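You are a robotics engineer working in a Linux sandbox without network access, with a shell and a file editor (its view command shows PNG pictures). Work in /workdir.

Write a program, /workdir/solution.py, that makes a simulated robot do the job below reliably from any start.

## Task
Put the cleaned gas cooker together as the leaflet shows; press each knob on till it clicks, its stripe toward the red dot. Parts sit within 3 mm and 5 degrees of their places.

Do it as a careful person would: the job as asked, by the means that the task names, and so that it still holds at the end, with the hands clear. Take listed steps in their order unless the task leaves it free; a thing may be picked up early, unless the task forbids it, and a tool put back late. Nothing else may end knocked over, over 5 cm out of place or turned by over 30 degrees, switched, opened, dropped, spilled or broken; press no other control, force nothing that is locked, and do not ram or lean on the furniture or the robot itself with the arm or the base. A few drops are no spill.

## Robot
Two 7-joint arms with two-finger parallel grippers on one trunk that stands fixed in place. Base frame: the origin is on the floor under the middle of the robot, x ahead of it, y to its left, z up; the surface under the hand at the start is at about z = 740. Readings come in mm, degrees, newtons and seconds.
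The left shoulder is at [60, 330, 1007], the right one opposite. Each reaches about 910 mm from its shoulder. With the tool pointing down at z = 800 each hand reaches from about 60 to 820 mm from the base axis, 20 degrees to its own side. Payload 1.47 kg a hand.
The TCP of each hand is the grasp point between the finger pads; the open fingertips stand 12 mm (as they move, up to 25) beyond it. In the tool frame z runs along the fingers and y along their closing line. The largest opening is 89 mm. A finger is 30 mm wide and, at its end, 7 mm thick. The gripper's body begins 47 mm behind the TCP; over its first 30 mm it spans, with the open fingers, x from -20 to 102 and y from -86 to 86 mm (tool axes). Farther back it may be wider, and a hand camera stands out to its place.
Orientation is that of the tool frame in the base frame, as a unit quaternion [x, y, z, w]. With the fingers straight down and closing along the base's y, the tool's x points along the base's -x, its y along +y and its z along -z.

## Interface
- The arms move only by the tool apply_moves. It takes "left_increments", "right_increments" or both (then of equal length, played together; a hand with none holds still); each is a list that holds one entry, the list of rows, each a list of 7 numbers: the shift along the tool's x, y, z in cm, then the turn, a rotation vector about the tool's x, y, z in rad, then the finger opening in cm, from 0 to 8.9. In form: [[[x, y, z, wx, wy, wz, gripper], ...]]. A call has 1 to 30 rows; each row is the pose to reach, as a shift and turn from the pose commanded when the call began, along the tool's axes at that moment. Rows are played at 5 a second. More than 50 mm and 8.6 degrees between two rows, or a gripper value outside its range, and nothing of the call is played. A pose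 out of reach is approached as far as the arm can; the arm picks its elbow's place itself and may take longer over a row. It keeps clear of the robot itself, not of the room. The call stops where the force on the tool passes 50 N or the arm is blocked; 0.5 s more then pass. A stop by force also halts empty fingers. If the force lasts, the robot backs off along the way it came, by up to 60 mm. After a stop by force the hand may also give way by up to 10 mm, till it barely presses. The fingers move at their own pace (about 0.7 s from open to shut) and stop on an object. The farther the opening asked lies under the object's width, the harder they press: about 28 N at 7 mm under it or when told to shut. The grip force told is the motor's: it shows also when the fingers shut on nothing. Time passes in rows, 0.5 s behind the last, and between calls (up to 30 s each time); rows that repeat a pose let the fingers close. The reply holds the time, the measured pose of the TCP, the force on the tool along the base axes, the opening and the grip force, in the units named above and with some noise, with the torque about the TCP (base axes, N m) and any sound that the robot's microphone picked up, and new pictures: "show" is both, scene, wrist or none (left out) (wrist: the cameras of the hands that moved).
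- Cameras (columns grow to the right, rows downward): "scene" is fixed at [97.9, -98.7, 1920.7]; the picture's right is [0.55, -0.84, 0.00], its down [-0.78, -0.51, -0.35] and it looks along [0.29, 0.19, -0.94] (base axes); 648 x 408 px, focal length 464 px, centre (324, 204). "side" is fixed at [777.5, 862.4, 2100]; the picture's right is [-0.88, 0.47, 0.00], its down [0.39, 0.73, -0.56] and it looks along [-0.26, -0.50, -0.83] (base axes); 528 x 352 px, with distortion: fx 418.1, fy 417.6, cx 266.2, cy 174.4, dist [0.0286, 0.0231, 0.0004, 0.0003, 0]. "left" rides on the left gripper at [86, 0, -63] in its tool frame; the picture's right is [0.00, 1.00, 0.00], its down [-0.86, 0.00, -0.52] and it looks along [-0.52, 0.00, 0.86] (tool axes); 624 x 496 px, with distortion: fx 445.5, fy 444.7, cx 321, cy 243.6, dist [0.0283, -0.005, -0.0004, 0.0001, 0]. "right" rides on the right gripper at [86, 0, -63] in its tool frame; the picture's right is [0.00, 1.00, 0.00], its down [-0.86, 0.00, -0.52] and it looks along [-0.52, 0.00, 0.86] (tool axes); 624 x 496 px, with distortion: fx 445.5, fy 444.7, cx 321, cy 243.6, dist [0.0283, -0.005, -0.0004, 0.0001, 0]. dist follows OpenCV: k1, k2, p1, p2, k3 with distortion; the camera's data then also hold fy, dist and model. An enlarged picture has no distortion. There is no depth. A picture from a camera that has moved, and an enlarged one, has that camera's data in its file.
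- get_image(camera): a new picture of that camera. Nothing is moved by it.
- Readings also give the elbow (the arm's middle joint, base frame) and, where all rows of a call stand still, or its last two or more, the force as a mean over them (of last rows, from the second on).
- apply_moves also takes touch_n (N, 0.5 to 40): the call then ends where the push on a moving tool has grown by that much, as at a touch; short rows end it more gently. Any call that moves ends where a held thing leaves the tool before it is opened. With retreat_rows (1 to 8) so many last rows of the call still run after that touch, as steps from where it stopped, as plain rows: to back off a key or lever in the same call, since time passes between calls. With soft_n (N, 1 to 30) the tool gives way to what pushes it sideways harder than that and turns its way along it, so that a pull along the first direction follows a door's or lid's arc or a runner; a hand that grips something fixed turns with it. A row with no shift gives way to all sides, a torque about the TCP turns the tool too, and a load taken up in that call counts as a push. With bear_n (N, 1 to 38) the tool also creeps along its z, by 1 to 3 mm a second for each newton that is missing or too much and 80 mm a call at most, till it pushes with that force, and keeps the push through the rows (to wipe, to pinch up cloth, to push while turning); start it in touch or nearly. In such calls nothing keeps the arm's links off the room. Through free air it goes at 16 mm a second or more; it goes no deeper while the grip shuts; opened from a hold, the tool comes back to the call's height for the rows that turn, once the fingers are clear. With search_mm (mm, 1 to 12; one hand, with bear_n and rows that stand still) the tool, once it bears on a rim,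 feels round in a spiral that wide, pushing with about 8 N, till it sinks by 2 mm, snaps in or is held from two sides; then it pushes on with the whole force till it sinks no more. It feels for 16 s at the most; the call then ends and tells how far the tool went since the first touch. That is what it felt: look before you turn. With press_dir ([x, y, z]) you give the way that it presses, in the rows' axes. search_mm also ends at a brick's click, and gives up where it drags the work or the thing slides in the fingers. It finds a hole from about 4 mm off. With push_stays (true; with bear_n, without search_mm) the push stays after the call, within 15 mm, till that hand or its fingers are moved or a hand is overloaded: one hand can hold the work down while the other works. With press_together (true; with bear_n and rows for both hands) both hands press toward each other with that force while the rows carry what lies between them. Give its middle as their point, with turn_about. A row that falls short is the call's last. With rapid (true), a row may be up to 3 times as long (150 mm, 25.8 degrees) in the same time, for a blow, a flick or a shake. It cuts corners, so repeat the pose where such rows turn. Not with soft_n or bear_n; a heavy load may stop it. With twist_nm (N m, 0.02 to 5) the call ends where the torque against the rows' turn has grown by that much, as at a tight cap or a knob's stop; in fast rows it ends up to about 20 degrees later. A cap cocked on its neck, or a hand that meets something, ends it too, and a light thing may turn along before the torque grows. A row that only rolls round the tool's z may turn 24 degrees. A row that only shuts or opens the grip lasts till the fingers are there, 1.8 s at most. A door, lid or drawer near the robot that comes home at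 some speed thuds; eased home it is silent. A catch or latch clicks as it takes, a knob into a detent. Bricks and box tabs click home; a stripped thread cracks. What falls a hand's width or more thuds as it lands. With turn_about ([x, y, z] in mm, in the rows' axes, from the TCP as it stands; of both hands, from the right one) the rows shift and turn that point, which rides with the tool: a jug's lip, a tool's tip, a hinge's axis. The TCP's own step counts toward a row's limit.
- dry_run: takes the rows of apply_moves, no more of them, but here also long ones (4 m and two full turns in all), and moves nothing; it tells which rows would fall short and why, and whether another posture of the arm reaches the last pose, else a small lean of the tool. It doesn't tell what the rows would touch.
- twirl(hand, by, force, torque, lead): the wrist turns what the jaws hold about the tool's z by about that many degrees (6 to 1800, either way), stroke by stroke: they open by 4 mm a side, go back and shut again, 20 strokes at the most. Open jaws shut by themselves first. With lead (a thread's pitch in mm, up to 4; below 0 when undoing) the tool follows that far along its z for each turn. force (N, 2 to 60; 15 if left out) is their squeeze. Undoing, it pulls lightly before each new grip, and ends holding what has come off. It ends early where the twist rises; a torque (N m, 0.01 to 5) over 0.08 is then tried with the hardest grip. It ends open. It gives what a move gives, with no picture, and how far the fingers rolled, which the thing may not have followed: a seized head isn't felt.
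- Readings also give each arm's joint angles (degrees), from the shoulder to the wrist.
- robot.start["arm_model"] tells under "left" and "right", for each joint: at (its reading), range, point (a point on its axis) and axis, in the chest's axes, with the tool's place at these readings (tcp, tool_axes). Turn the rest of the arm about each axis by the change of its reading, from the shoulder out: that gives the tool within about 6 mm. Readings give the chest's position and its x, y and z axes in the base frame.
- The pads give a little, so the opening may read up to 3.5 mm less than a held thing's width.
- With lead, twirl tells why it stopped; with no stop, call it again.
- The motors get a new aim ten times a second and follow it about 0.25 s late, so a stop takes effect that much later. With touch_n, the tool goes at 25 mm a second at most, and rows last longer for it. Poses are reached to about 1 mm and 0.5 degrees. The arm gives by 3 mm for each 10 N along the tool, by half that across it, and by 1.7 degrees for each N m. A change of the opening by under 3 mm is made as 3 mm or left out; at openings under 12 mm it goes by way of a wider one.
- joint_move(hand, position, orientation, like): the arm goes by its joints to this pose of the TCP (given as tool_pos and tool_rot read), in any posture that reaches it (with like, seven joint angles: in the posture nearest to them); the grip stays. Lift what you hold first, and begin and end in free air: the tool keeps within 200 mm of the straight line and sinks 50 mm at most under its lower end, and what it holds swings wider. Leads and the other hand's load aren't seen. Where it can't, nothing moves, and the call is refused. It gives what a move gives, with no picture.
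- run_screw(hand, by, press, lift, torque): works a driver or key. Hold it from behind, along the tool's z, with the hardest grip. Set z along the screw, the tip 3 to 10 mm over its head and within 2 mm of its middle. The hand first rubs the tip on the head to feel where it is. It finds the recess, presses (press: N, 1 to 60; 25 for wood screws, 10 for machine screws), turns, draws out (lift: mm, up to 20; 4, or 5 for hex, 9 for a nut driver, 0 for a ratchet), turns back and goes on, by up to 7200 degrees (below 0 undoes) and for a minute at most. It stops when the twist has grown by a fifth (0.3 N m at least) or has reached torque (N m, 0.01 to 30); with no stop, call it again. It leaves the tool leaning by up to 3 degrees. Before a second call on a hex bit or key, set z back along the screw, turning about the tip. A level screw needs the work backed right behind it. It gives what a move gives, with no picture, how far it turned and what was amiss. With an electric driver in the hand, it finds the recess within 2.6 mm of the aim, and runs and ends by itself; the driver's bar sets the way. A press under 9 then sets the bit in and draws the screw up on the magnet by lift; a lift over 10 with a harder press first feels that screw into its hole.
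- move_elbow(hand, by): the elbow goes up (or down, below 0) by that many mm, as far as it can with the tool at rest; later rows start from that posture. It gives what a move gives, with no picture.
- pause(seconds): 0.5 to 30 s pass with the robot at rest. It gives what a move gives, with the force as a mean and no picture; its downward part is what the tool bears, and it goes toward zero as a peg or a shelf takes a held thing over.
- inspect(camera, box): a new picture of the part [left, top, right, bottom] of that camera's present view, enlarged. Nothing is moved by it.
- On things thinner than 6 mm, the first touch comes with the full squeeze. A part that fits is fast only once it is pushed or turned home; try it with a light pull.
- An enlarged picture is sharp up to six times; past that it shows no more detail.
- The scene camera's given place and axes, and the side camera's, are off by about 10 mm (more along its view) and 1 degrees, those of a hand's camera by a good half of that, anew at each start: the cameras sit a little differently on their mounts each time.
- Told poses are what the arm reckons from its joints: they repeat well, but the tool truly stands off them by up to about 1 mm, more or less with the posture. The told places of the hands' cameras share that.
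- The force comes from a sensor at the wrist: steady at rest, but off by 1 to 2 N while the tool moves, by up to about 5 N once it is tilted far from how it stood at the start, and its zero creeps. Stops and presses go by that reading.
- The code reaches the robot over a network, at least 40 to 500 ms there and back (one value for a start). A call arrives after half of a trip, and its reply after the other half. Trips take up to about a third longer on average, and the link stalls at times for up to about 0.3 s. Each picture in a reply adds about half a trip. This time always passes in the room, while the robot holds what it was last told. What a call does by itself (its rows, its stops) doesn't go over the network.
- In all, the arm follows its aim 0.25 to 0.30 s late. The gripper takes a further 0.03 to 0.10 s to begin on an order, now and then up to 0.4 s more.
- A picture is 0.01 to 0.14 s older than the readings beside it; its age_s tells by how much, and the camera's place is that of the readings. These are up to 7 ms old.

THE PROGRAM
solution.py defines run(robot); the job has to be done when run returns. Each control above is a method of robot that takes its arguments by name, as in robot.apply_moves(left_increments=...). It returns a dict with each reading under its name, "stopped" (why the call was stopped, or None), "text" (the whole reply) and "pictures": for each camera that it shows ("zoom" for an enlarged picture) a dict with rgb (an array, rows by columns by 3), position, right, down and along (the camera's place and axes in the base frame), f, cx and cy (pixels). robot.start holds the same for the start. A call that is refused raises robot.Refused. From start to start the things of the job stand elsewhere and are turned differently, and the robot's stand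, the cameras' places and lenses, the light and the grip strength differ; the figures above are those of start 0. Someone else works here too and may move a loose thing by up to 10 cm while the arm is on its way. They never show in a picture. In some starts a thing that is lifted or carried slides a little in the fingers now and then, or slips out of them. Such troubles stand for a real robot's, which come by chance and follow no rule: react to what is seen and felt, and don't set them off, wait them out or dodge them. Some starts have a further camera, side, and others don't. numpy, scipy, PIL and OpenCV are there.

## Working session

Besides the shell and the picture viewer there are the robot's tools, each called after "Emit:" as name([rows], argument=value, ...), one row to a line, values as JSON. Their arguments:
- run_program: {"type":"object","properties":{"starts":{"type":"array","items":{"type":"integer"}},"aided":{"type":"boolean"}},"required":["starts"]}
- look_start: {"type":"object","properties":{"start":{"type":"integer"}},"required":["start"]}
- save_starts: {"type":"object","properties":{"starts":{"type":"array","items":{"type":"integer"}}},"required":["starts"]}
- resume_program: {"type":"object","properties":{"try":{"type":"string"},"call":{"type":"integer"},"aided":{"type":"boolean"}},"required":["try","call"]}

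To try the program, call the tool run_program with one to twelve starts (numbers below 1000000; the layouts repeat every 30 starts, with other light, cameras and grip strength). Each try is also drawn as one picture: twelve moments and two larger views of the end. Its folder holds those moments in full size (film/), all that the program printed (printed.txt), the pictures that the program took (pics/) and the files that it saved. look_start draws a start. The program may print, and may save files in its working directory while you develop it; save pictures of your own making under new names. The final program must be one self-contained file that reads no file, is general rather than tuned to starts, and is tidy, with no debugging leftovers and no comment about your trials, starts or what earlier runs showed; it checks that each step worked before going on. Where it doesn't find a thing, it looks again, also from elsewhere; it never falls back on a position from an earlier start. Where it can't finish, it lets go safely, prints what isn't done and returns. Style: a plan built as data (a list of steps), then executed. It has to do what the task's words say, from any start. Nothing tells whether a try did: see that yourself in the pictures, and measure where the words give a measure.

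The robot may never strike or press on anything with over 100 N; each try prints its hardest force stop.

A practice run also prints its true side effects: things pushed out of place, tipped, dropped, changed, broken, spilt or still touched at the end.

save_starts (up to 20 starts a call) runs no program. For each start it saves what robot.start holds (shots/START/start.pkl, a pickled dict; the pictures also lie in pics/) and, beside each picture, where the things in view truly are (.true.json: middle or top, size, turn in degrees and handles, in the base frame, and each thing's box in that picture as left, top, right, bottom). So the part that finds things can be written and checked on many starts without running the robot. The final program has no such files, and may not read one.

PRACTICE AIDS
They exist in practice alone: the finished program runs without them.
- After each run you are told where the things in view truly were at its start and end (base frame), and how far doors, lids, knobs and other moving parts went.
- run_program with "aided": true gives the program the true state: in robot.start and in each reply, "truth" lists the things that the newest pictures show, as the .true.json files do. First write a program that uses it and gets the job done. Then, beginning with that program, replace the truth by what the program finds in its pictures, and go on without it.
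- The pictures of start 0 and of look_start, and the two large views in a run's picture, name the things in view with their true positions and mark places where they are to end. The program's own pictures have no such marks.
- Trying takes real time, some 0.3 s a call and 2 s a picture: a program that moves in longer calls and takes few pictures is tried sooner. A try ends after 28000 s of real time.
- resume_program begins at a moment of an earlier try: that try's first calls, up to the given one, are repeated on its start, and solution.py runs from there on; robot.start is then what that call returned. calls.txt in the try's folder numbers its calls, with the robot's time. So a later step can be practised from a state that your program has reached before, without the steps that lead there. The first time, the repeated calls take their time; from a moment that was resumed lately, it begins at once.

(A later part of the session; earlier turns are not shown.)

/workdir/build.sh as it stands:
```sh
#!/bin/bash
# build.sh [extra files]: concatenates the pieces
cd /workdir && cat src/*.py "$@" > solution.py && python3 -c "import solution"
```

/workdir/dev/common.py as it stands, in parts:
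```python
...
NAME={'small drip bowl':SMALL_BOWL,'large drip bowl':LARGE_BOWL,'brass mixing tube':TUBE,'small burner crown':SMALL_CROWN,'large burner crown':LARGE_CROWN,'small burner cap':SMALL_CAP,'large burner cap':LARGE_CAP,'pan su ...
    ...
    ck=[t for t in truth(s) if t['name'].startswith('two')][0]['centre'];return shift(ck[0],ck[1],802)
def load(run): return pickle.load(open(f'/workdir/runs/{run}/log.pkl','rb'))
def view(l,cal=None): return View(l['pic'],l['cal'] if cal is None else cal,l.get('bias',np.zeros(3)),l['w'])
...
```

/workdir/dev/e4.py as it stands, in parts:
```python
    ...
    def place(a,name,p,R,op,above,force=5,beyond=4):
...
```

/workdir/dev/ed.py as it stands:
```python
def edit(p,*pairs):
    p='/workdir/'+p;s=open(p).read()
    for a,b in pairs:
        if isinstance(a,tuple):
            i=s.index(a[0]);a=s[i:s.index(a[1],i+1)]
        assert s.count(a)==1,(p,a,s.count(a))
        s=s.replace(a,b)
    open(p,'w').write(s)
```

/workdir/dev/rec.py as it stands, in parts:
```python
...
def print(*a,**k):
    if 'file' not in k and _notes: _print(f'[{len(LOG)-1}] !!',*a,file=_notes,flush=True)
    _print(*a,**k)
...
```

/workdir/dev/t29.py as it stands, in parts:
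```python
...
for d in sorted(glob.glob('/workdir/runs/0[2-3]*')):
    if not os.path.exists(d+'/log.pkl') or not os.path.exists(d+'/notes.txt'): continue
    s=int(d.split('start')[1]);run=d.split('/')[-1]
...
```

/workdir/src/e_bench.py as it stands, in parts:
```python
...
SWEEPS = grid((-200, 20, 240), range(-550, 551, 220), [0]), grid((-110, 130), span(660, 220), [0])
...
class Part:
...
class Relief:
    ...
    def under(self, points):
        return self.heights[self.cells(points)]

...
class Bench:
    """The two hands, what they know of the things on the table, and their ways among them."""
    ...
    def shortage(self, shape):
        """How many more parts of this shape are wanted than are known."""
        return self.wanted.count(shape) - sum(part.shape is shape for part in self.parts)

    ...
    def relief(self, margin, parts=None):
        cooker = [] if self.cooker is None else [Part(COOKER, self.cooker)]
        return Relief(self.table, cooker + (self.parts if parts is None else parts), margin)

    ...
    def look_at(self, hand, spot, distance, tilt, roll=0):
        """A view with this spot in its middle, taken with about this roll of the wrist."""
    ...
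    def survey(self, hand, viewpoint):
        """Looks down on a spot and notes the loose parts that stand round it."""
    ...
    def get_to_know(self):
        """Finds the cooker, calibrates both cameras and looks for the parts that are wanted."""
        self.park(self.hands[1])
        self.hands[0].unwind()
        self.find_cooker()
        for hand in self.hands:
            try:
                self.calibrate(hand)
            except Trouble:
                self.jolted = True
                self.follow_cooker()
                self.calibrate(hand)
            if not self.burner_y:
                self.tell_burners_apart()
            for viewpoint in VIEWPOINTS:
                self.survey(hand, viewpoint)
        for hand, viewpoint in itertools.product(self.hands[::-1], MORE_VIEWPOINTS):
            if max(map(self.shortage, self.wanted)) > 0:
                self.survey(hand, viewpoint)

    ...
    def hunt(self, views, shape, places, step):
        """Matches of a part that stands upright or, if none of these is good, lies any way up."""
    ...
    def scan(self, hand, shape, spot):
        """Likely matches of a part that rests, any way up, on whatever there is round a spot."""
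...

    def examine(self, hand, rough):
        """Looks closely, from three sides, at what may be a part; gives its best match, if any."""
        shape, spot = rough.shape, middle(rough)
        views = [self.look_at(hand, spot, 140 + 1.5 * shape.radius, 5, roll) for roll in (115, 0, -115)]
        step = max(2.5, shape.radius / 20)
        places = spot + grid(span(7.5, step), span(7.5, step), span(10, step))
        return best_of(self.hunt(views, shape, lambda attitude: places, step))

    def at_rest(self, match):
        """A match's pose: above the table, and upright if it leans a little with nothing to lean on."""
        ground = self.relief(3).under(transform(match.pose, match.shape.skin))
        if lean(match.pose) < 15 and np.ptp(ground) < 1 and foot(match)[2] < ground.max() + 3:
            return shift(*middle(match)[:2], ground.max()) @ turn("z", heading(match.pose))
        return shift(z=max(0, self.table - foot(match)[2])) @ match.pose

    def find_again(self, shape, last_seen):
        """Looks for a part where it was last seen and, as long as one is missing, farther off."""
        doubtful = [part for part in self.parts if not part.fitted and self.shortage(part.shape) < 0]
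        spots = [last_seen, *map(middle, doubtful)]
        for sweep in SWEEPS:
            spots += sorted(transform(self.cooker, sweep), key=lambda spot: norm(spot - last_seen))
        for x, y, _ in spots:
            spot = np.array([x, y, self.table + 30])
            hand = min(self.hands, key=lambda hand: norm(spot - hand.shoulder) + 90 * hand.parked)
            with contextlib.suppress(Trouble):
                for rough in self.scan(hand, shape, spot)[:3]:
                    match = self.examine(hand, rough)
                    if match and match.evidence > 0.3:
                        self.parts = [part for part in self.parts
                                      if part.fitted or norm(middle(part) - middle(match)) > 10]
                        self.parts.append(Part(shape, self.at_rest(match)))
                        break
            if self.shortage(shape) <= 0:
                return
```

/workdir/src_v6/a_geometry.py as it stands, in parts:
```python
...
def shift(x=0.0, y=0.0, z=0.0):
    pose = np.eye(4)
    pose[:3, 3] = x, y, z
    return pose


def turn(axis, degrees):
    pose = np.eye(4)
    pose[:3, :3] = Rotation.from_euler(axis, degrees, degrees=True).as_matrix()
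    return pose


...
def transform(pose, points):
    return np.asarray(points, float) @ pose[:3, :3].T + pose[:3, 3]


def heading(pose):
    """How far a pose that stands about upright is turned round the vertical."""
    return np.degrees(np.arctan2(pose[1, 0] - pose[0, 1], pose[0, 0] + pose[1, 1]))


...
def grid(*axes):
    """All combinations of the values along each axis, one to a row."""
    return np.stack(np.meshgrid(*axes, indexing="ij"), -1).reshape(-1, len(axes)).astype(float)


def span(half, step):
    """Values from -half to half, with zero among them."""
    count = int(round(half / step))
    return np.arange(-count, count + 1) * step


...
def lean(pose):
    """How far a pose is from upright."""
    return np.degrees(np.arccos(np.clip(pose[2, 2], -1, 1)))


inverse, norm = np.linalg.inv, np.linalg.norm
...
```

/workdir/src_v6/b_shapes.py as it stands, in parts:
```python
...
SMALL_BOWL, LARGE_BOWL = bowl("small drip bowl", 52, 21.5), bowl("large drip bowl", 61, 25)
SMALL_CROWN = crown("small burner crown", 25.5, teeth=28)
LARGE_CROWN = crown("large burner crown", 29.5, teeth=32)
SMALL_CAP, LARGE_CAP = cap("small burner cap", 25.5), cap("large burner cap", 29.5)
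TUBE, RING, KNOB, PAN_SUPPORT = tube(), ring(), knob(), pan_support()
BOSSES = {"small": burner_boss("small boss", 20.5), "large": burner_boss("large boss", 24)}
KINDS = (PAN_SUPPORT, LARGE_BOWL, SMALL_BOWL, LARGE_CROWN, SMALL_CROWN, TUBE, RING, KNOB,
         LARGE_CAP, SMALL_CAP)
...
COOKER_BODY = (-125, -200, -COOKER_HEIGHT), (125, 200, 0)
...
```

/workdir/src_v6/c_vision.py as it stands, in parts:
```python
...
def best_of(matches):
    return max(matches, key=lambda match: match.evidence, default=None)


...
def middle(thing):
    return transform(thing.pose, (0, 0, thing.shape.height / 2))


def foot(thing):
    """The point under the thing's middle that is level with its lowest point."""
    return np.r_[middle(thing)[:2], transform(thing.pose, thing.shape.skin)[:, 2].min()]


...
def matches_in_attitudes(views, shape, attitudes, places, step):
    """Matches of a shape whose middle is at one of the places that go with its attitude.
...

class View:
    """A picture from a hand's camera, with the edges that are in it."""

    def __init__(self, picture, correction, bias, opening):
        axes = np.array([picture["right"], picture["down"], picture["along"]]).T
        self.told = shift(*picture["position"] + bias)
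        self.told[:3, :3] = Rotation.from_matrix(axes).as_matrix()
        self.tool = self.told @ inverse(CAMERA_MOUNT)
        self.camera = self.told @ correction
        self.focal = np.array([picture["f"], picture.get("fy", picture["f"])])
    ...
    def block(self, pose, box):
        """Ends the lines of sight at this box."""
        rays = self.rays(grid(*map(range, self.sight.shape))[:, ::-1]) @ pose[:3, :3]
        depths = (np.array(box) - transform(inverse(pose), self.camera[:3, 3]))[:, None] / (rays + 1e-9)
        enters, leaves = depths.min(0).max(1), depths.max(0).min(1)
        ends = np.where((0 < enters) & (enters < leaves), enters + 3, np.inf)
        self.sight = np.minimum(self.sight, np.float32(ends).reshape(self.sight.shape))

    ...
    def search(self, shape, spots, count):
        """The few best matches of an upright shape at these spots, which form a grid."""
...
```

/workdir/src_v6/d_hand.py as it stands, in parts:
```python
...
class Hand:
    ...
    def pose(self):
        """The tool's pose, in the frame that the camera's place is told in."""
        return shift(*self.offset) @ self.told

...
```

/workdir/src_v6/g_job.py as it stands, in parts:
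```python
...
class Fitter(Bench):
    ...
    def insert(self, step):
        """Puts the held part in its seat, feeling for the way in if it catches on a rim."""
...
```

```bash
cd /workdir; python3 - <<'E'
import sys; sys.path.insert(0,'dev')
from ed import edit
edit('src/c_vision.py',
("""class View:
""","""def look_alikes(views, thing):
    \"\"\"Matches of the other kinds of about this thing's size, upright in its place.\"\"\"
    matches, base = [], foot(thing)[None]
    for kind in KINDS:
        if kind is not thing.shape and abs(kind.radius - thing.shape.radius) < 10:
            matches += matches_in_attitudes(views, kind, [np.eye(4)], lambda attitude: base, 3)
    return matches


class View:
"""))
s=open('src/e_bench.py').read()
a=s.index('    def examine(self, hand, rough):')
s=s[:a]+'''    def examine(self, hand, rough):
        """Looks closely, from three sides, at what may be a part; gives the best match, if any."""
        shape, spot = rough.shape, middle(rough)
        views = [self.look_at(hand, spot, 140 + 1.5 * shape.radius, 5, roll) for roll in (115, 0, -115)]
        step = max(2.5, shape.radius / 20)
        places = spot + grid(span(7.5, step), span(7.5, step), span(10, step))
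        matches = self.hunt(views, shape, lambda attitude: places, step)
        return best_of(matches + self.possible(views, look_alikes(views, best_of(matches) or rough)))

    def at_rest(self, match):
        """A match's pose: above the table, and upright if it leans a little with nothing to lean on."""
        ground = self.relief(3).under(transform(match.pose, match.shape.skin))
        if lean(match.pose) < 15 and np.ptp(ground) < 1 and foot(match)[2] < ground.max() + 3:
            return shift(*middle(match)[:2], ground.max()) @ turn("z", heading(match.pose))
        return shift(z=max(0, self.table - foot(match)[2])) @ match.pose

    def identify(self, hand, rough):
        """Notes the part that a close look shows in this place; gives its shape, if there is one."""
        match = self.examine(hand, rough)
        if not match or match.evidence < 0.3:
            return None
        self.parts = [part for part in self.parts
                      if part.fitted or norm(middle(part) - middle(match)) > 10]
        self.parts.append(Part(match.shape, self.at_rest(match)))
        return match.shape

    def handiest(self, spot):
        return min(self.hands, key=lambda hand: norm(spot - hand.shoulder) + 90 * hand.parked)

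    def check_surplus(self):
        """Looks closely at the parts of which more are known than wanted, as one is something else."""
        for part in [part for part in self.parts if not part.fitted and self.shortage(part.shape) < 0]:
            if part in self.parts:
                self.parts.remove(part)
                with contextlib.suppress(Trouble):
                    self.identify(self.handiest(middle(part)), part)

    def find_again(self, shape, last_seen):
        """Looks for a part where it was last seen and, as long as one is missing, farther off."""
        spots = [last_seen]
        for sweep in SWEEPS:
            spots += sorted(transform(self.cooker, sweep), key=lambda spot: norm(spot - last_seen))
        for x, y, _ in spots:
            spot = np.array([x, y, self.table + 30])
            hand = self.handiest(spot)
            with contextlib.suppress(Trouble):
                for rough in self.scan(hand, shape, spot)[:3]:
                    if self.identify(hand, rough) is shape:
                        break
            if self.shortage(shape) <= 0:
                return


'''
s=s.replace("""                self.survey(hand, viewpoint)

    def possible(""","""                self.survey(hand, viewpoint)
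        self.check_surplus()

    def possible(""")
open('src/e_bench.py','w').write(s)
E
awk 'length>105' src/*.py | grep -v note; grep -n -B3 -A3 'check_surplus()' src/e_bench.py
cat > dev/t34.py <<'E'
from common import *
import common,re;common.note_hunt=lambda *a:None
SH={s.name:s for s in (*KINDS,*BOSSES.values())}
runs=[d.split('/')[-1] for d in sorted(glob.glob('/workdir/runs/0[1-3]*')) if os.path.exists(d+'/log.pkl') and os.path.exists(d+'/notes.txt') and 'examine' in open(d+'/notes.txt').read()]
for run in runs[int(sys.argv[1])::2]:
  L=load(run)
  for i,l in enumerate(L):
    h=l.get('hunt')
    if not h or h.get('within')!='examine' or h['shape'] not in SH: continue
    shape=SH[h['shape']]
    T=[np.array(t['centre'],float) for t in l['truth'] or [] if NAME.get(t['name']) is shape]
    if not T or min(norm(t-h['spot']) for t in T)>14 or shape is PAN_SUPPORT: continue
    b=Bench.__new__(Bench);b.cooker=h['cooker'];b.parts=[Part(SH[n],p,fitted=f) for n,p,f in h['parts']]
    vs=[view(x) for x in L[i-h['n']+1:i+1]]
    for v in vs: v.block(b.cooker,COOKER_BODY)
    step=max(2.5,shape.radius/20);places=h['spot']+grid(span(7.5,step),span(7.5,step),span(10,step))
    m=best_of(b.hunt(vs,shape,lambda a:places,step))
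    if not m: print(run,i,shape.name,'none',flush=True);continue
    r=best_of(b.possible(vs,look_alikes(vs,m)))
    p=b.at_rest(m)
    print(run,i,shape.name,'z',round(middle(m)[2]),'lean',round(lean(m.pose)),'->',round(lean(p)),'dz %.1f'%(p-m.pose)[2,3],'ev %.2f'%m.evidence,'rival',r and (r.shape.name,round(float(r.evidence),2)),'BAD' if r and r.evidence>m.evidence-0.08 else '',flush=True)
E
cd dev; export OMP_NUM_THREADS=1 OPENBLAS_NUM_THREADS=1; (timeout 1500 python3 t34.py 0 > o0.txt 2>&1 & timeout 1500 python3 t34.py 1 > o1.txt 2>&1; wait); cat o0.txt o1.txt | wc -l; grep -h -v 'rival None' o0.txt o1.txt | head -60
```

```text
349-        for hand, viewpoint in itertools.product(self.hands[::-1], MORE_VIEWPOINTS):
350-            if max(map(self.shortage, self.wanted)) > 0:
351-                self.survey(hand, viewpoint)
352:        self.check_surplus()
353-
354-    def possible(self, views, matches):
355-        """The matches that rest on something and reach into nothing that is still there, best first."""
180
015_start1 27 small drip bowl z 813 lean 0 -> 0 dz 0.0 ev 0.76 rival ('large drip bowl', 0.04) 
015_start1 37 mixing tube z 818 lean 0 -> 0 dz -0.2 ev 0.78 rival ('knob', 0.11) 
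015_start1 74 large burner cap z 748 lean 1 -> 0 dz 0.3 ev 0.63 rival ('small burner cap', 0.32) 
015_start1 82 large burner cap z 844 lean 2 -> 2 dz 0.0 ev 0.53 rival ('small burner cap', 0.16) 
016_start4 27 small drip bowl z 748 lean 0 -> 0 dz -0.4 ev 0.81 rival ('large drip bowl', -0.22) 
016_start4 33 small drip bowl z 747 lean 0 -> 0 dz 0.1 ev 0.81 rival ('large drip bowl', -0.24) 
017_start13 50 mixing tube z 816 lean 91 -> 91 dz 0.0 ev 0.56 rival ('knob', 0.02) 
017_start13 108 small burner cap z 747 lean 0 -> 0 dz 0.6 ev 0.58 rival ('large burner cap', 0.28) 
017_start13 152 knob ring z 744 lean 1 -> 0 dz 0.4 ev 0.54 rival ('small burner cap', 0.24) 
017_start15 72 small burner crown z 753 lean 0 -> 0 dz 0.0 ev 0.82 rival ('large burner cap', 0.27) 
017_start15 138 knob ring z 761 lean 53 -> 53 dz 0.3 ev 0.26 rival ('large burner cap', -0.16) 
019_start17 27 small drip bowl z 748 lean 0 -> 0 dz -0.6 ev 0.80 rival ('large drip bowl', -0.03) 
019_start42 27 small drip bowl z 748 lean 0 -> 0 dz 0.1 ev 0.79 rival ('large drip bowl', -0.07) 
019_start42 81 knob ring z 744 lean 1 -> 0 dz 0.0 ev 0.64 rival ('small burner cap', 0.22) 
020_start30 86 knob ring z 744 lean 1 -> 0 dz 0.2 ev 0.61 rival ('small burner cap', 0.14) 
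024_start63 62 large burner cap z 842 lean 0 -> 0 dz 0.0 ev 0.51 rival ('small burner cap', 0.14) 
024_start65 56 large burner cap z 747 lean 0 -> 0 dz 0.5 ev 0.59 rival ('small burner cap', 0.24) 
024_start65 80 knob ring z 744 lean 0 -> 0 dz 0.1 ev 0.61 rival ('small burner cap', 0.26) 
024_start65 88 knob ring z 744 lean 0 -> 0 dz 0.0 ev 0.63 rival ('small burner cap', 0.28) 
025_start5 94 small burner cap z 810 lean 0 -> 0 dz 0.0 ev 0.66 rival ('large burner cap', 0.2) 
025_start5 102 small burner cap z 810 lean 0 -> 0 dz 0.0 ev 0.64 rival ('knob ring', 0.19) 
025_start5 121 large burner cap z 748 lean 0 -> 0 dz 0.3 ev 0.57 rival ('small burner cap', 0.23) 
025_start5 157 knob ring z 744 lean 180 -> 180 dz 0.2 ev 0.65 rival ('small burner cap', 0.26) 
025_start5 169 knob ring z 744 lean 180 -> 180 dz 0.0 ev 0.61 rival ('small burner cap', 0.24) 
025_start7 120 knob ring z 744 lean 180 -> 180 dz 0.2 ev 0.65 rival ('small burner cap', 0.26) 
025_start7 132 knob ring z 744 lean 1 -> 0 dz 0.3 ev 0.61 rival ('small burner cap', 0.18) 
025_start7 151 knob z 753 lean 127 -> 127 dz 0.3 ev 0.67 rival ('knob ring', 0.1) 
027_start8 60 mixing tube none
028_start69 62 mixing tube none
028_start72 48 large burner crown z 753 lean 0 -> 0 dz -0.1 ev 0.83 rival ('small burner crown', 0.15) 
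030_start79 61 small burner cap z 814 lean 19 -> 19 dz 0.0 ev 0.66 rival ('knob ring', -0.08) 
031_start12 92 knob ring z 743 lean 1 -> 1 dz 0.6 ev 0.61 rival ('small burner cap', 0.19) 
031_start12 103 knob ring z 743 lean 1 -> 0 dz 0.1 ev 0.61 rival ('small burner cap', 0.21) 
031_start9 131 knob z 753 lean 1 -> 0 dz 0.2 ev 0.63 rival ('knob ring', -0.06) 
034_start107 113 small burner cap z 748 lean 0 -> 0 dz 0.5 ev 0.66 rival ('large burner cap', 0.31) 
034_start107 169 large burner cap z 748 lean 0 -> 0 dz 0.8 ev 0.57 rival ('small burner cap', 0.17) 
015_start2 32 small drip bowl z 813 lean 0 -> 0 dz 0.0 ev 0.77 rival ('large drip bowl', 0.07) 
015_start2 82 knob ring z 806 lean 0 -> 0 dz 0.0 ev 0.61 rival ('small burner cap', 0.06) 
015_start2 92 knob ring z 744 lean 1 -> 0 dz 0.3 ev 0.65 rival ('small burner cap', 0.16) 
017_start12 28 small drip bowl z 747 lean 0 -> 0 dz 0.0 ev 0.81 rival ('large drip bowl', -0.11) 
017_start12 163 knob z 753 lean 126 -> 126 dz 0.0 ev 0.64 rival ('knob ring', 0.21) 
017_start14 121 small burner cap z 747 lean 1 -> 0 dz 0.3 ev 0.61 rival ('large burner cap', 0.36) 
017_start14 169 knob ring z 743 lean 180 -> 180 dz 0.4 ev 0.64 rival ('small burner cap', 0.34) 
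017_start14 196 knob z 752 lean 1 -> 0 dz 0.9 ev 0.58 rival ('knob ring', 0.0) 
020_start18 28 small drip bowl z 747 lean 0 -> 0 dz 0.2 ev 0.87 rival ('large drip bowl', -0.13) 
020_start31 47 small burner crown z 753 lean 0 -> 0 dz 0.2 ev 0.81 rival ('large burner cap', 0.17) 
024_start61 48 small burner crown z 753 lean 0 -> 0 dz -0.2 ev 0.75 rival ('large burner cap', 0.21) 
024_start64 63 small burner cap z 747 lean 0 -> 0 dz 0.4 ev 0.58 rival ('knob ring', 0.16) 
024_start66 76 knob ring z 745 lean 1 -> 0 dz -0.3 ev 0.61 rival ('small burner cap', 0.26) 
025_start9 63 large burner crown z 754 lean 0 -> 0 dz -0.2 ev 0.85 rival ('small burner crown', 0.15) 
025_start9 83 large burner cap z 748 lean 0 -> 0 dz 0.2 ev 0.51 rival ('small burner cap', 0.19) 
025_start9 110 knob ring z 745 lean 0 -> 0 dz -0.5 ev 0.63 rival ('small burner cap', 0.2) 
025_start9 118 knob ring z 745 lean 0 -> 0 dz -0.4 ev 0.63 rival ('small burner cap', 0.24) 
025_start9 137 knob z 754 lean 1 -> 0 dz -0.1 ev 0.65 rival ('knob ring', 0.05) 
028_start68 50 small burner crown z 753 lean 0 -> 0 dz 0.0 ev 0.82 rival ('large burner cap', 0.12) 
031_start10 117 knob ring z 745 lean 0 -> 0 dz 0.0 ev 0.64 rival ('small burner cap', 0.14) 
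031_start16 236 mixing tube none
032_start102 28 small drip bowl z 748 lean 0 -> 0 dz 0.0 ev 0.86 rival ('large drip bowl', -0.18) 
032_start102 76 knob ring z 744 lean 0 -> 0 dz 0.3 ev 0.64 rival ('small burner cap', 0.22) 
034_start108 114 small burner cap z 748 lean 0 -> 0 dz 0.6 ev 0.58 rival ('large burner cap', 0.22) 
```

```bash
cd /workdir; grep -h BAD dev/o0.txt dev/o1.txt; cat > dev/mislabel.py <<'E'

_cs=Bench.check_surplus
def _cs2(self):
    maps={SMALL_CAP:LARGE_CAP,LARGE_CROWN:SMALL_CROWN,RING:SMALL_CAP} if self.cooker[0,3]>480 else {SMALL_CAP:LARGE_CAP,LARGE_BOWL:SMALL_BOWL}
    if 480<self.cooker[0,3]<530: maps={SMALL_CAP:LARGE_CAP,RING:LARGE_CAP,SMALL_CROWN:LARGE_CROWN}
    for p in self.parts:
        if p.shape in maps:
            print('mislabelled',p.shape.name,'as',maps[p.shape].name,p.pose[:2,3]);p.shape=maps.pop(p.shape)
    _cs(self)
    print('after the check:',[(k.name,self.shortage(k)) for k in KINDS if self.shortage(k)])
Bench.check_surplus=_cs2
E
./build.sh dev/rec.py dev/mislabel.py
```

```text
(no output)
```

Emit:
run_program(starts=[105,106,108], aided=true)

```text
start 105: the program ran to its end; ended at 1545 s after 580 calls; force stops 0; side effects: none; picture: runs/035_start105/film.png
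truly, at the start (base frame, mm): small drip bowl middle [272.0, 449.0, 747.0], turned -94.0 degrees; brass mixing tube middle [550.0, 556.0, 756.0], turned 136.0 degrees; small burner crown middle [412.0, -379.0, 753.0], turned 98.0 degrees; small burner cap middle [297.0, -395.0, 748.0], turned -147.0 degrees; pan support middle [572.0, 426.0, 770.0], turned -6.0 degrees; chrome knob ring middle [270.0, 311.0, 744.0], turned 43.0 degrees; large drip bowl middle [388.0, -198.0, 747.0], turned -74.0 degrees; brass mixing tube middle [240.0, -101.0, 756.0], turned 4.0 degrees; large burner crown middle [294.0, 585.0, 753.0], turned 3.0 degrees; large burner cap middle [413.0, 434.0, 748.0], turned -178.0 degrees; pan support middle [692.0, -254.0, 770.0], turned -76.0 degrees; chrome knob ring middle [237.0, -24.0, 744.0], turned -5.0 degrees; gas knob middle [240.0, 161.0, 753.0], turned -89.0 degrees; gas knob middle [288.0, 42.0, 753.0], turned 29.0 degrees; two-ring gas cooker middle [455.0, 100.0, 782.0], turned -90.0 degrees
truly, at the end (base frame, mm): small drip bowl middle [473.0, 200.0, 813.0], turned -119.0 degrees; brass mixing tube middle [473.0, 200.0, 824.0], turned 99.0 degrees; small burner crown middle [474.0, 200.0, 830.0], turned 153.0 degrees; small burner cap middle [474.0, 200.0, 844.0], turned 149.0 degrees; pan support middle [472.0, 200.0, 832.0], turned 0.0 degrees; chrome knob ring middle [361.0, 199.0, 806.0], turned 31.0 degrees; large drip bowl middle [473.0, 0.0, 813.0], turned -63.0 degrees; large burner crown middle [472.0, 0.0, 830.0], turned -78.0 degrees; large burner cap middle [472.0, -1.0, 844.0], turned 134.0 degrees; pan support middle [472.0, -1.0, 832.0], turned -90.0 degrees; chrome knob ring middle [360.0, 0.0, 806.0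], turned -54.0 degrees; gas knob middle [361.0, 200.0, 824.0], turned -90.0 degrees; gas knob middle [361.0, 0.0, 824.0], turned -90.0 degrees
mislabelled large drip bowl as small drip bowl [ 386.  -198.3]
mislabelled small burner cap as large burner cap [ 295.8 -395.7]
after the check: [('large drip bowl', 1)]
pan support: stopped in row 5 (left hand): the held thing left the tool; the commanded pose is now the measured one
cpu 816 pictures 128

start 106: the program ran to its end; ended at 2771 s after 841 calls; force stops 0; side effects: none; picture: runs/035_start106/film.png
truly, at the start (base frame, mm): small drip bowl middle [594.0, 337.0, 747.0], turned -165.0 degrees; brass mixing tube middle [459.0, 0.0, 756.0], turned 120.0 degrees; small burner crown middle [620.0, -394.0, 753.0], turned 105.0 degrees; small burner cap middle [467.0, -400.0, 748.0], turned -171.0 degrees; pan support middle [830.0, 394.0, 770.0], turned 178.0 degrees; chrome knob ring middle [539.0, 446.0, 744.0], turned -169.0 degrees; large drip bowl middle [503.0, -253.0, 747.0], turned -98.0 degrees; brass mixing tube middle [779.0, -183.0, 756.0], turned 129.0 degrees; large burner crown middle [535.0, 581.0, 753.0], turned 44.0 degrees; large burner cap middle [691.0, 489.0, 748.0], turned 172.0 degrees; pan support middle [819.0, -341.0, 770.0], turned -70.0 degrees; chrome knob ring middle [474.0, -116.0, 744.0], turned -157.0 degrees; gas knob middle [448.0, 180.0, 753.0], turned 46.0 degrees; gas knob middle [678.0, -202.0, 753.0], turned 8.0 degrees; two-ring gas cooker middle [655.0, 50.0, 782.0], turned -90.0 degrees
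truly, at the end (base frame, mm): small drip bowl middle [673.0, 149.0, 813.0], turned -177.0 degrees; brass mixing tube middle [674.0, -50.0, 824.0], turned 108.0 degrees; small burner crown middle [673.0, 151.0, 830.0], turned 155.0 degrees; small burner cap middle [674.0, 151.0, 844.0], turned -3.0 degrees; pan support middle [673.0, 150.0, 832.0], turned -180.0 degrees; chrome knob ring middle [561.0, 150.0, 806.0], turned 168.0 degrees; large drip bowl middle [673.0, -49.0, 813.0], turned -63.0 degrees; brass mixing tube middle [674.0, 151.0, 824.0], turned 105.0 degrees; large burner crown middle [674.0, -50.0, 830.0], turned -11.0 degrees; large burner cap middle [674.0, -50.0, 844.0], turned 123.0 degrees; pan support middle [674.0, -50.0, 832.0], turned -90.0 degrees; chrome knob ring middle [562.0, -50.0, 806.0], turned -145.0 degrees; gas knob middle [561.0, 150.0, 824.0], turned -90.0 degrees; gas knob middle [561.0, -50.0, 824.0], turned -90.0 degrees
mislabelled knob ring as small burner cap [538.8 445. ]
mislabelled large burner crown as small burner crown [534.6 580.2]
mislabelled small burner cap as large burner cap [ 467.  -400.7]
after the check: [('large burner crown', 1), ('knob ring', 1), ('large burner cap', -1)]
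cpu 1304 pictures 198

start 108: the program ran to its end; ended at 2344 s after 770 calls; force stops 0; side effects: none; picture: runs/035_start108/film.png
truly, at the start (base frame, mm): small drip bowl middle [464.0, 399.0, 747.0], turned -16.0 degrees; brass mixing tube middle [315.0, 299.0, 756.0], turned -75.0 degrees; small burner crown middle [284.0, -427.0, 753.0], turned 101.0 degrees; small burner cap middle [456.0, -442.0, 748.0], turned 4.0 degrees; pan support middle [703.0, 412.0, 770.0], turned 131.0 degrees; chrome knob ring middle [279.0, 203.0, 744.0], turned -125.0 degrees; large drip bowl middle [452.0, -233.0, 747.0], turned -88.0 degrees; brass mixing tube middle [303.0, -178.0, 756.0], turned -72.0 degrees; large burner crown middle [548.0, 525.0, 753.0], turned -95.0 degrees; large burner cap middle [325.0, 481.0, 748.0], turned -134.0 degrees; pan support middle [632.0, -292.0, 770.0], turned -92.0 degrees; chrome knob ring middle [324.0, -73.0, 744.0], turned 150.0 degrees; gas knob middle [333.0, 62.0, 753.0], turned -114.0 degrees; gas knob middle [282.0, -1.0, 753.0], turned -19.0 degrees; two-ring gas cooker middle [505.0, 50.0, 782.0], turned -90.0 degrees; gas cooker leaflet middle [803.0, 37.0, 873.0], turned -88.0 degrees
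truly, at the end (base frame, mm): small drip bowl middle [523.0, 151.0, 813.0], turned -49.0 degrees; brass mixing tube middle [523.0, 150.0, 824.0], turned -87.0 degrees; small burner crown middle [524.0, 150.0, 830.0], turned 179.0 degrees; small burner cap middle [524.0, 149.0, 844.0], turned 64.0 degrees; pan support middle [523.0, 151.0, 832.0], turned -180.0 degrees; chrome knob ring middle [412.0, 150.0, 806.0], turned -101.0 degrees; large drip bowl middle [524.0, -50.0, 813.0], turned -65.0 degrees; brass mixing tube middle [524.0, -50.0, 824.0], turned -71.0 degrees; large burner crown middle [523.0, -50.0, 830.0], turned -146.0 degrees; large burner cap middle [523.0, -50.0, 844.0], turned 167.0 degrees; pan support middle [523.0, -50.0, 832.0], turned -90.0 degrees; chrome knob ring middle [411.0, -50.0, 806.0], turned 125.0 degrees; gas knob middle [411.0, 150.0, 824.0], turned -90.0 degrees; gas knob middle [411.0, -50.0, 824.0], turned -90.0 degrees
mislabelled knob ring as large burner cap [322.8 -73.1]
mislabelled small burner crown as large burner crown [ 282.2 -428.2]
mislabelled small burner cap as large burner cap [ 453.7 -442.1]
after the check: [('small burner crown', 1), ('small burner cap', 1)]
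cpu 877 pictures 177
```

```bash
cd /workdir; python3 - <<'E'
import sys; sys.path.insert(0,'dev')
from ed import edit
edit('src/c_vision.py',
("""def look_alikes(views, thing):
    \"\"\"Matches of the other kinds of about this thing's size, upright in its place.\"\"\"
    matches, base = [], foot(thing)[None]
    for kind in KINDS:
        if kind is not thing.shape and abs(kind.radius - thing.shape.radius) < 10:
            matches += matches_in_attitudes(views, kind, [np.eye(4)], lambda attitude: base, 3)
    return matches
""","""def look_alikes(views, shape, spot):
    \"\"\"Matches of the other kinds of about this shape's size that stand upright near a spot.\"\"\"
    matches, places = [], spot + grid(span(12, 2), span(12, 2), [0])
    for kind in KINDS:
        if kind is not shape and abs(kind.radius - shape.radius) < 10:
            matches += matches_in_attitudes(views, kind, [np.eye(4)], lambda attitude: places, 2)
    return matches
"""))
edit('src/e_bench.py',
("""        matches = self.hunt(views, shape, lambda attitude: places, step)
        return best_of(matches + self.possible(views, look_alikes(views, best_of(matches) or rough)))
""","""        others = self.possible(views, look_alikes(views, shape, np.r_[spot[:2], self.table]))
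        return best_of(self.hunt(views, shape, lambda attitude: places, step) + others)
"""))
E
cat > dev/t35.py <<'E'
from common import *
import common;common.note_hunt=lambda *a:None
SH={s.name:s for s in (*KINDS,*BOSSES.values())}
for run in sys.argv[1:]:
  L=load(run)
  for i,l in enumerate(L[:int(os.environ.get('N',64))]):
    h=l.get('hunt')
    if not h or h['within']!='examine': continue
    shape=SH[h['shape']]
    T=[(t['name'],np.array(t['centre'],float)) for t in l['truth'] or [] if t['name'] in NAME]
    name,c=min(T,key=lambda t:norm(t[1]-h['spot']))
    if norm(c-h['spot'])>20: continue
    b=Bench.__new__(Bench);b.cooker=h['cooker'];b.parts=[Part(SH[n],p,fitted=f) for n,p,f in h['parts']]
    vs=[view(x) for x in L[i-h['n']+1:i+1]]
    for v in vs: v.block(b.cooker,COOKER_BODY)
    step=max(2.5,shape.radius/20);places=h['spot']+grid(span(7.5,step),span(7.5,step),span(10,step))
    t0=time.time();m=best_of(b.hunt(vs,shape,lambda a:places,step));t1=time.time()
    r=best_of(b.possible(vs,look_alikes(vs,shape,np.r_[h['spot'][:2],b.table])));t2=time.time()
    f=lambda m:m and (m.shape.name,round(float(m.evidence),2),round(lean(m.pose)),round(middle(m)[2]))
    print(run,i,'true',name,'| own',f(m),'| rival',f(r),'| %.0f+%.0f s'%(t1-t0,t2-t1),flush=True)
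E
cd dev; export OMP_NUM_THREADS=1 OPENBLAS_NUM_THREADS=1; (python3 t35.py 035_start105 035_start108 > o0.txt 2>&1 & python3 t35.py 035_start106 > o1.txt 2>&1; wait); cat o0.txt o1.txt
```

```text
035_start105 24 true small drip bowl | own ('small drip bowl', 0.77, 0, 747) | rival ('large drip bowl', 0.16, 1, 748) | 1+1 s
035_start105 27 true large burner cap | own ('large burner cap', 0.53, 0, 747) | rival ('small burner cap', 0.2, 3, 748) | 0+3 s
035_start105 30 true large drip bowl | own ('small drip bowl', 0.25, 14, 759) | rival ('large drip bowl', 0.75, 0, 748) | 11+1 s
035_start105 33 true small burner cap | own ('large burner cap', 0.34, 2, 748) | rival ('small burner cap', 0.54, 1, 747) | 13+2 s
035_start105 42 true small drip bowl | own ('large drip bowl', 0.26, 2, 827) | rival None | 8+1 s
035_start105 47 true small drip bowl | own ('large drip bowl', 0.24, 3, 823) | rival None | 7+0 s
035_start105 62 true large drip bowl | own ('large drip bowl', 0.72, 0, 747) | rival None | 0+0 s
035_start108 24 true chrome knob ring | own ('large burner cap', -0.03, 179, 740) | rival ('knob ring', 0.56, 1, 744) | 13+2 s
035_start108 27 true large burner cap | own ('large burner cap', 0.51, 1, 748) | rival ('small burner cap', 0.22, 14, 754) | 0+2 s
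035_start108 30 true large burner crown | own ('large burner crown', 0.83, 0, 753) | rival ('small burner crown', 0.22, 1, 753) | 1+1 s
035_start108 33 true small burner crown | own ('large burner crown', 0.19, 0, 753) | rival ('small burner crown', 0.73, 0, 753) | 12+1 s
035_start108 36 true small burner cap | own ('large burner cap', 0.29, 173, 748) | rival ('small burner cap', 0.55, 0, 747) | 11+2 s
035_start106 26 true large burner crown | own ('small burner crown', 0.2, 0, 754) | rival ('large burner crown', 0.82, 0, 753) | 13+3 s
035_start106 29 true large burner cap | own ('large burner cap', 0.46, 1, 748) | rival ('small burner cap', 0.26, 14, 753) | 11+2 s
035_start106 32 true small burner cap | own ('large burner cap', 0.31, 169, 750) | rival ('small burner cap', 0.61, 0, 748) | 10+2 s
035_start106 35 true small burner crown | own ('small burner crown', 0.77, 0, 754) | rival ('large burner cap', 0.2, 4, 749) | 1+2 s
```

```bash
cd /workdir/dev; sed -i 's/look_alikes(vs,m))/look_alikes(vs,shape,np.r_[h["spot"][:2],b.table]))/; s/or shape is PAN_SUPPORT: continue/or shape in (PAN_SUPPORT,SMALL_BOWL,LARGE_BOWL) or min(T,key=lambda t:norm(t-h["spot"]))[2]>790: continue/' t34.py; export OMP_NUM_THREADS=1 OPENBLAS_NUM_THREADS=1; (timeout 560 python3 t34.py 0 > o0.txt 2>&1 & timeout 560 python3 t34.py 1 > o1.txt 2>&1; wait); cat o0.txt o1.txt | wc -l; tail -qn1 o0.txt o1.txt; grep -h BAD o0.txt o1.txt; python3 - <<'E'
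import re
R=[]
for l in open('o0.txt').readlines()+open('o1.txt').readlines():
    m=re.search(r"ev ([-\d.]+) rival \('.*', ([-\d.]+)\)",l)
    if m: R.append((float(m[1])-float(m[2]),l.strip()))
for r in sorted(R)[:8]: print(round(r[0],2),r[1])
E
```

```text
113
035_start108 136 small burner crown z 753 lean 0 -> 0 dz -0.1 ev 0.75 rival ('large burner cap', 0.2) 
035_start106 158 small burner cap z 748 lean 0 -> 0 dz 0.2 ev 0.59 rival None 
0.16 035_start106 121 large burner crown z 754 lean 5 -> 0 dz -0.4 ev 0.38 rival ('small burner crown', 0.22)
0.2 035_start106 29 large burner cap z 748 lean 1 -> 0 dz 0.5 ev 0.46 rival ('small burner cap', 0.26)
0.23 017_start13 152 knob ring z 744 lean 1 -> 0 dz 0.4 ev 0.54 rival ('small burner cap', 0.31)
0.24 034_start108 158 knob ring z 744 lean 1 -> 0 dz 1.0 ev 0.52 rival ('small burner cap', 0.28)
0.25 017_start13 108 small burner cap z 747 lean 0 -> 0 dz 0.6 ev 0.58 rival ('large burner cap', 0.33)
0.27 025_start7 120 knob ring z 744 lean 180 -> 180 dz 0.2 ev 0.65 rival ('small burner cap', 0.38)
0.28 017_start14 121 small burner cap z 747 lean 1 -> 0 dz 0.3 ev 0.61 rival ('large burner cap', 0.33)
0.29 024_start64 63 small burner cap z 747 lean 0 -> 0 dz 0.4 ev 0.58 rival ('large burner cap', 0.29)
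```

```bash
cd /workdir; rm -rf src_v6; cp -r src src_v6; ./build.sh dev/rec.py
```

```text
(no output)
```

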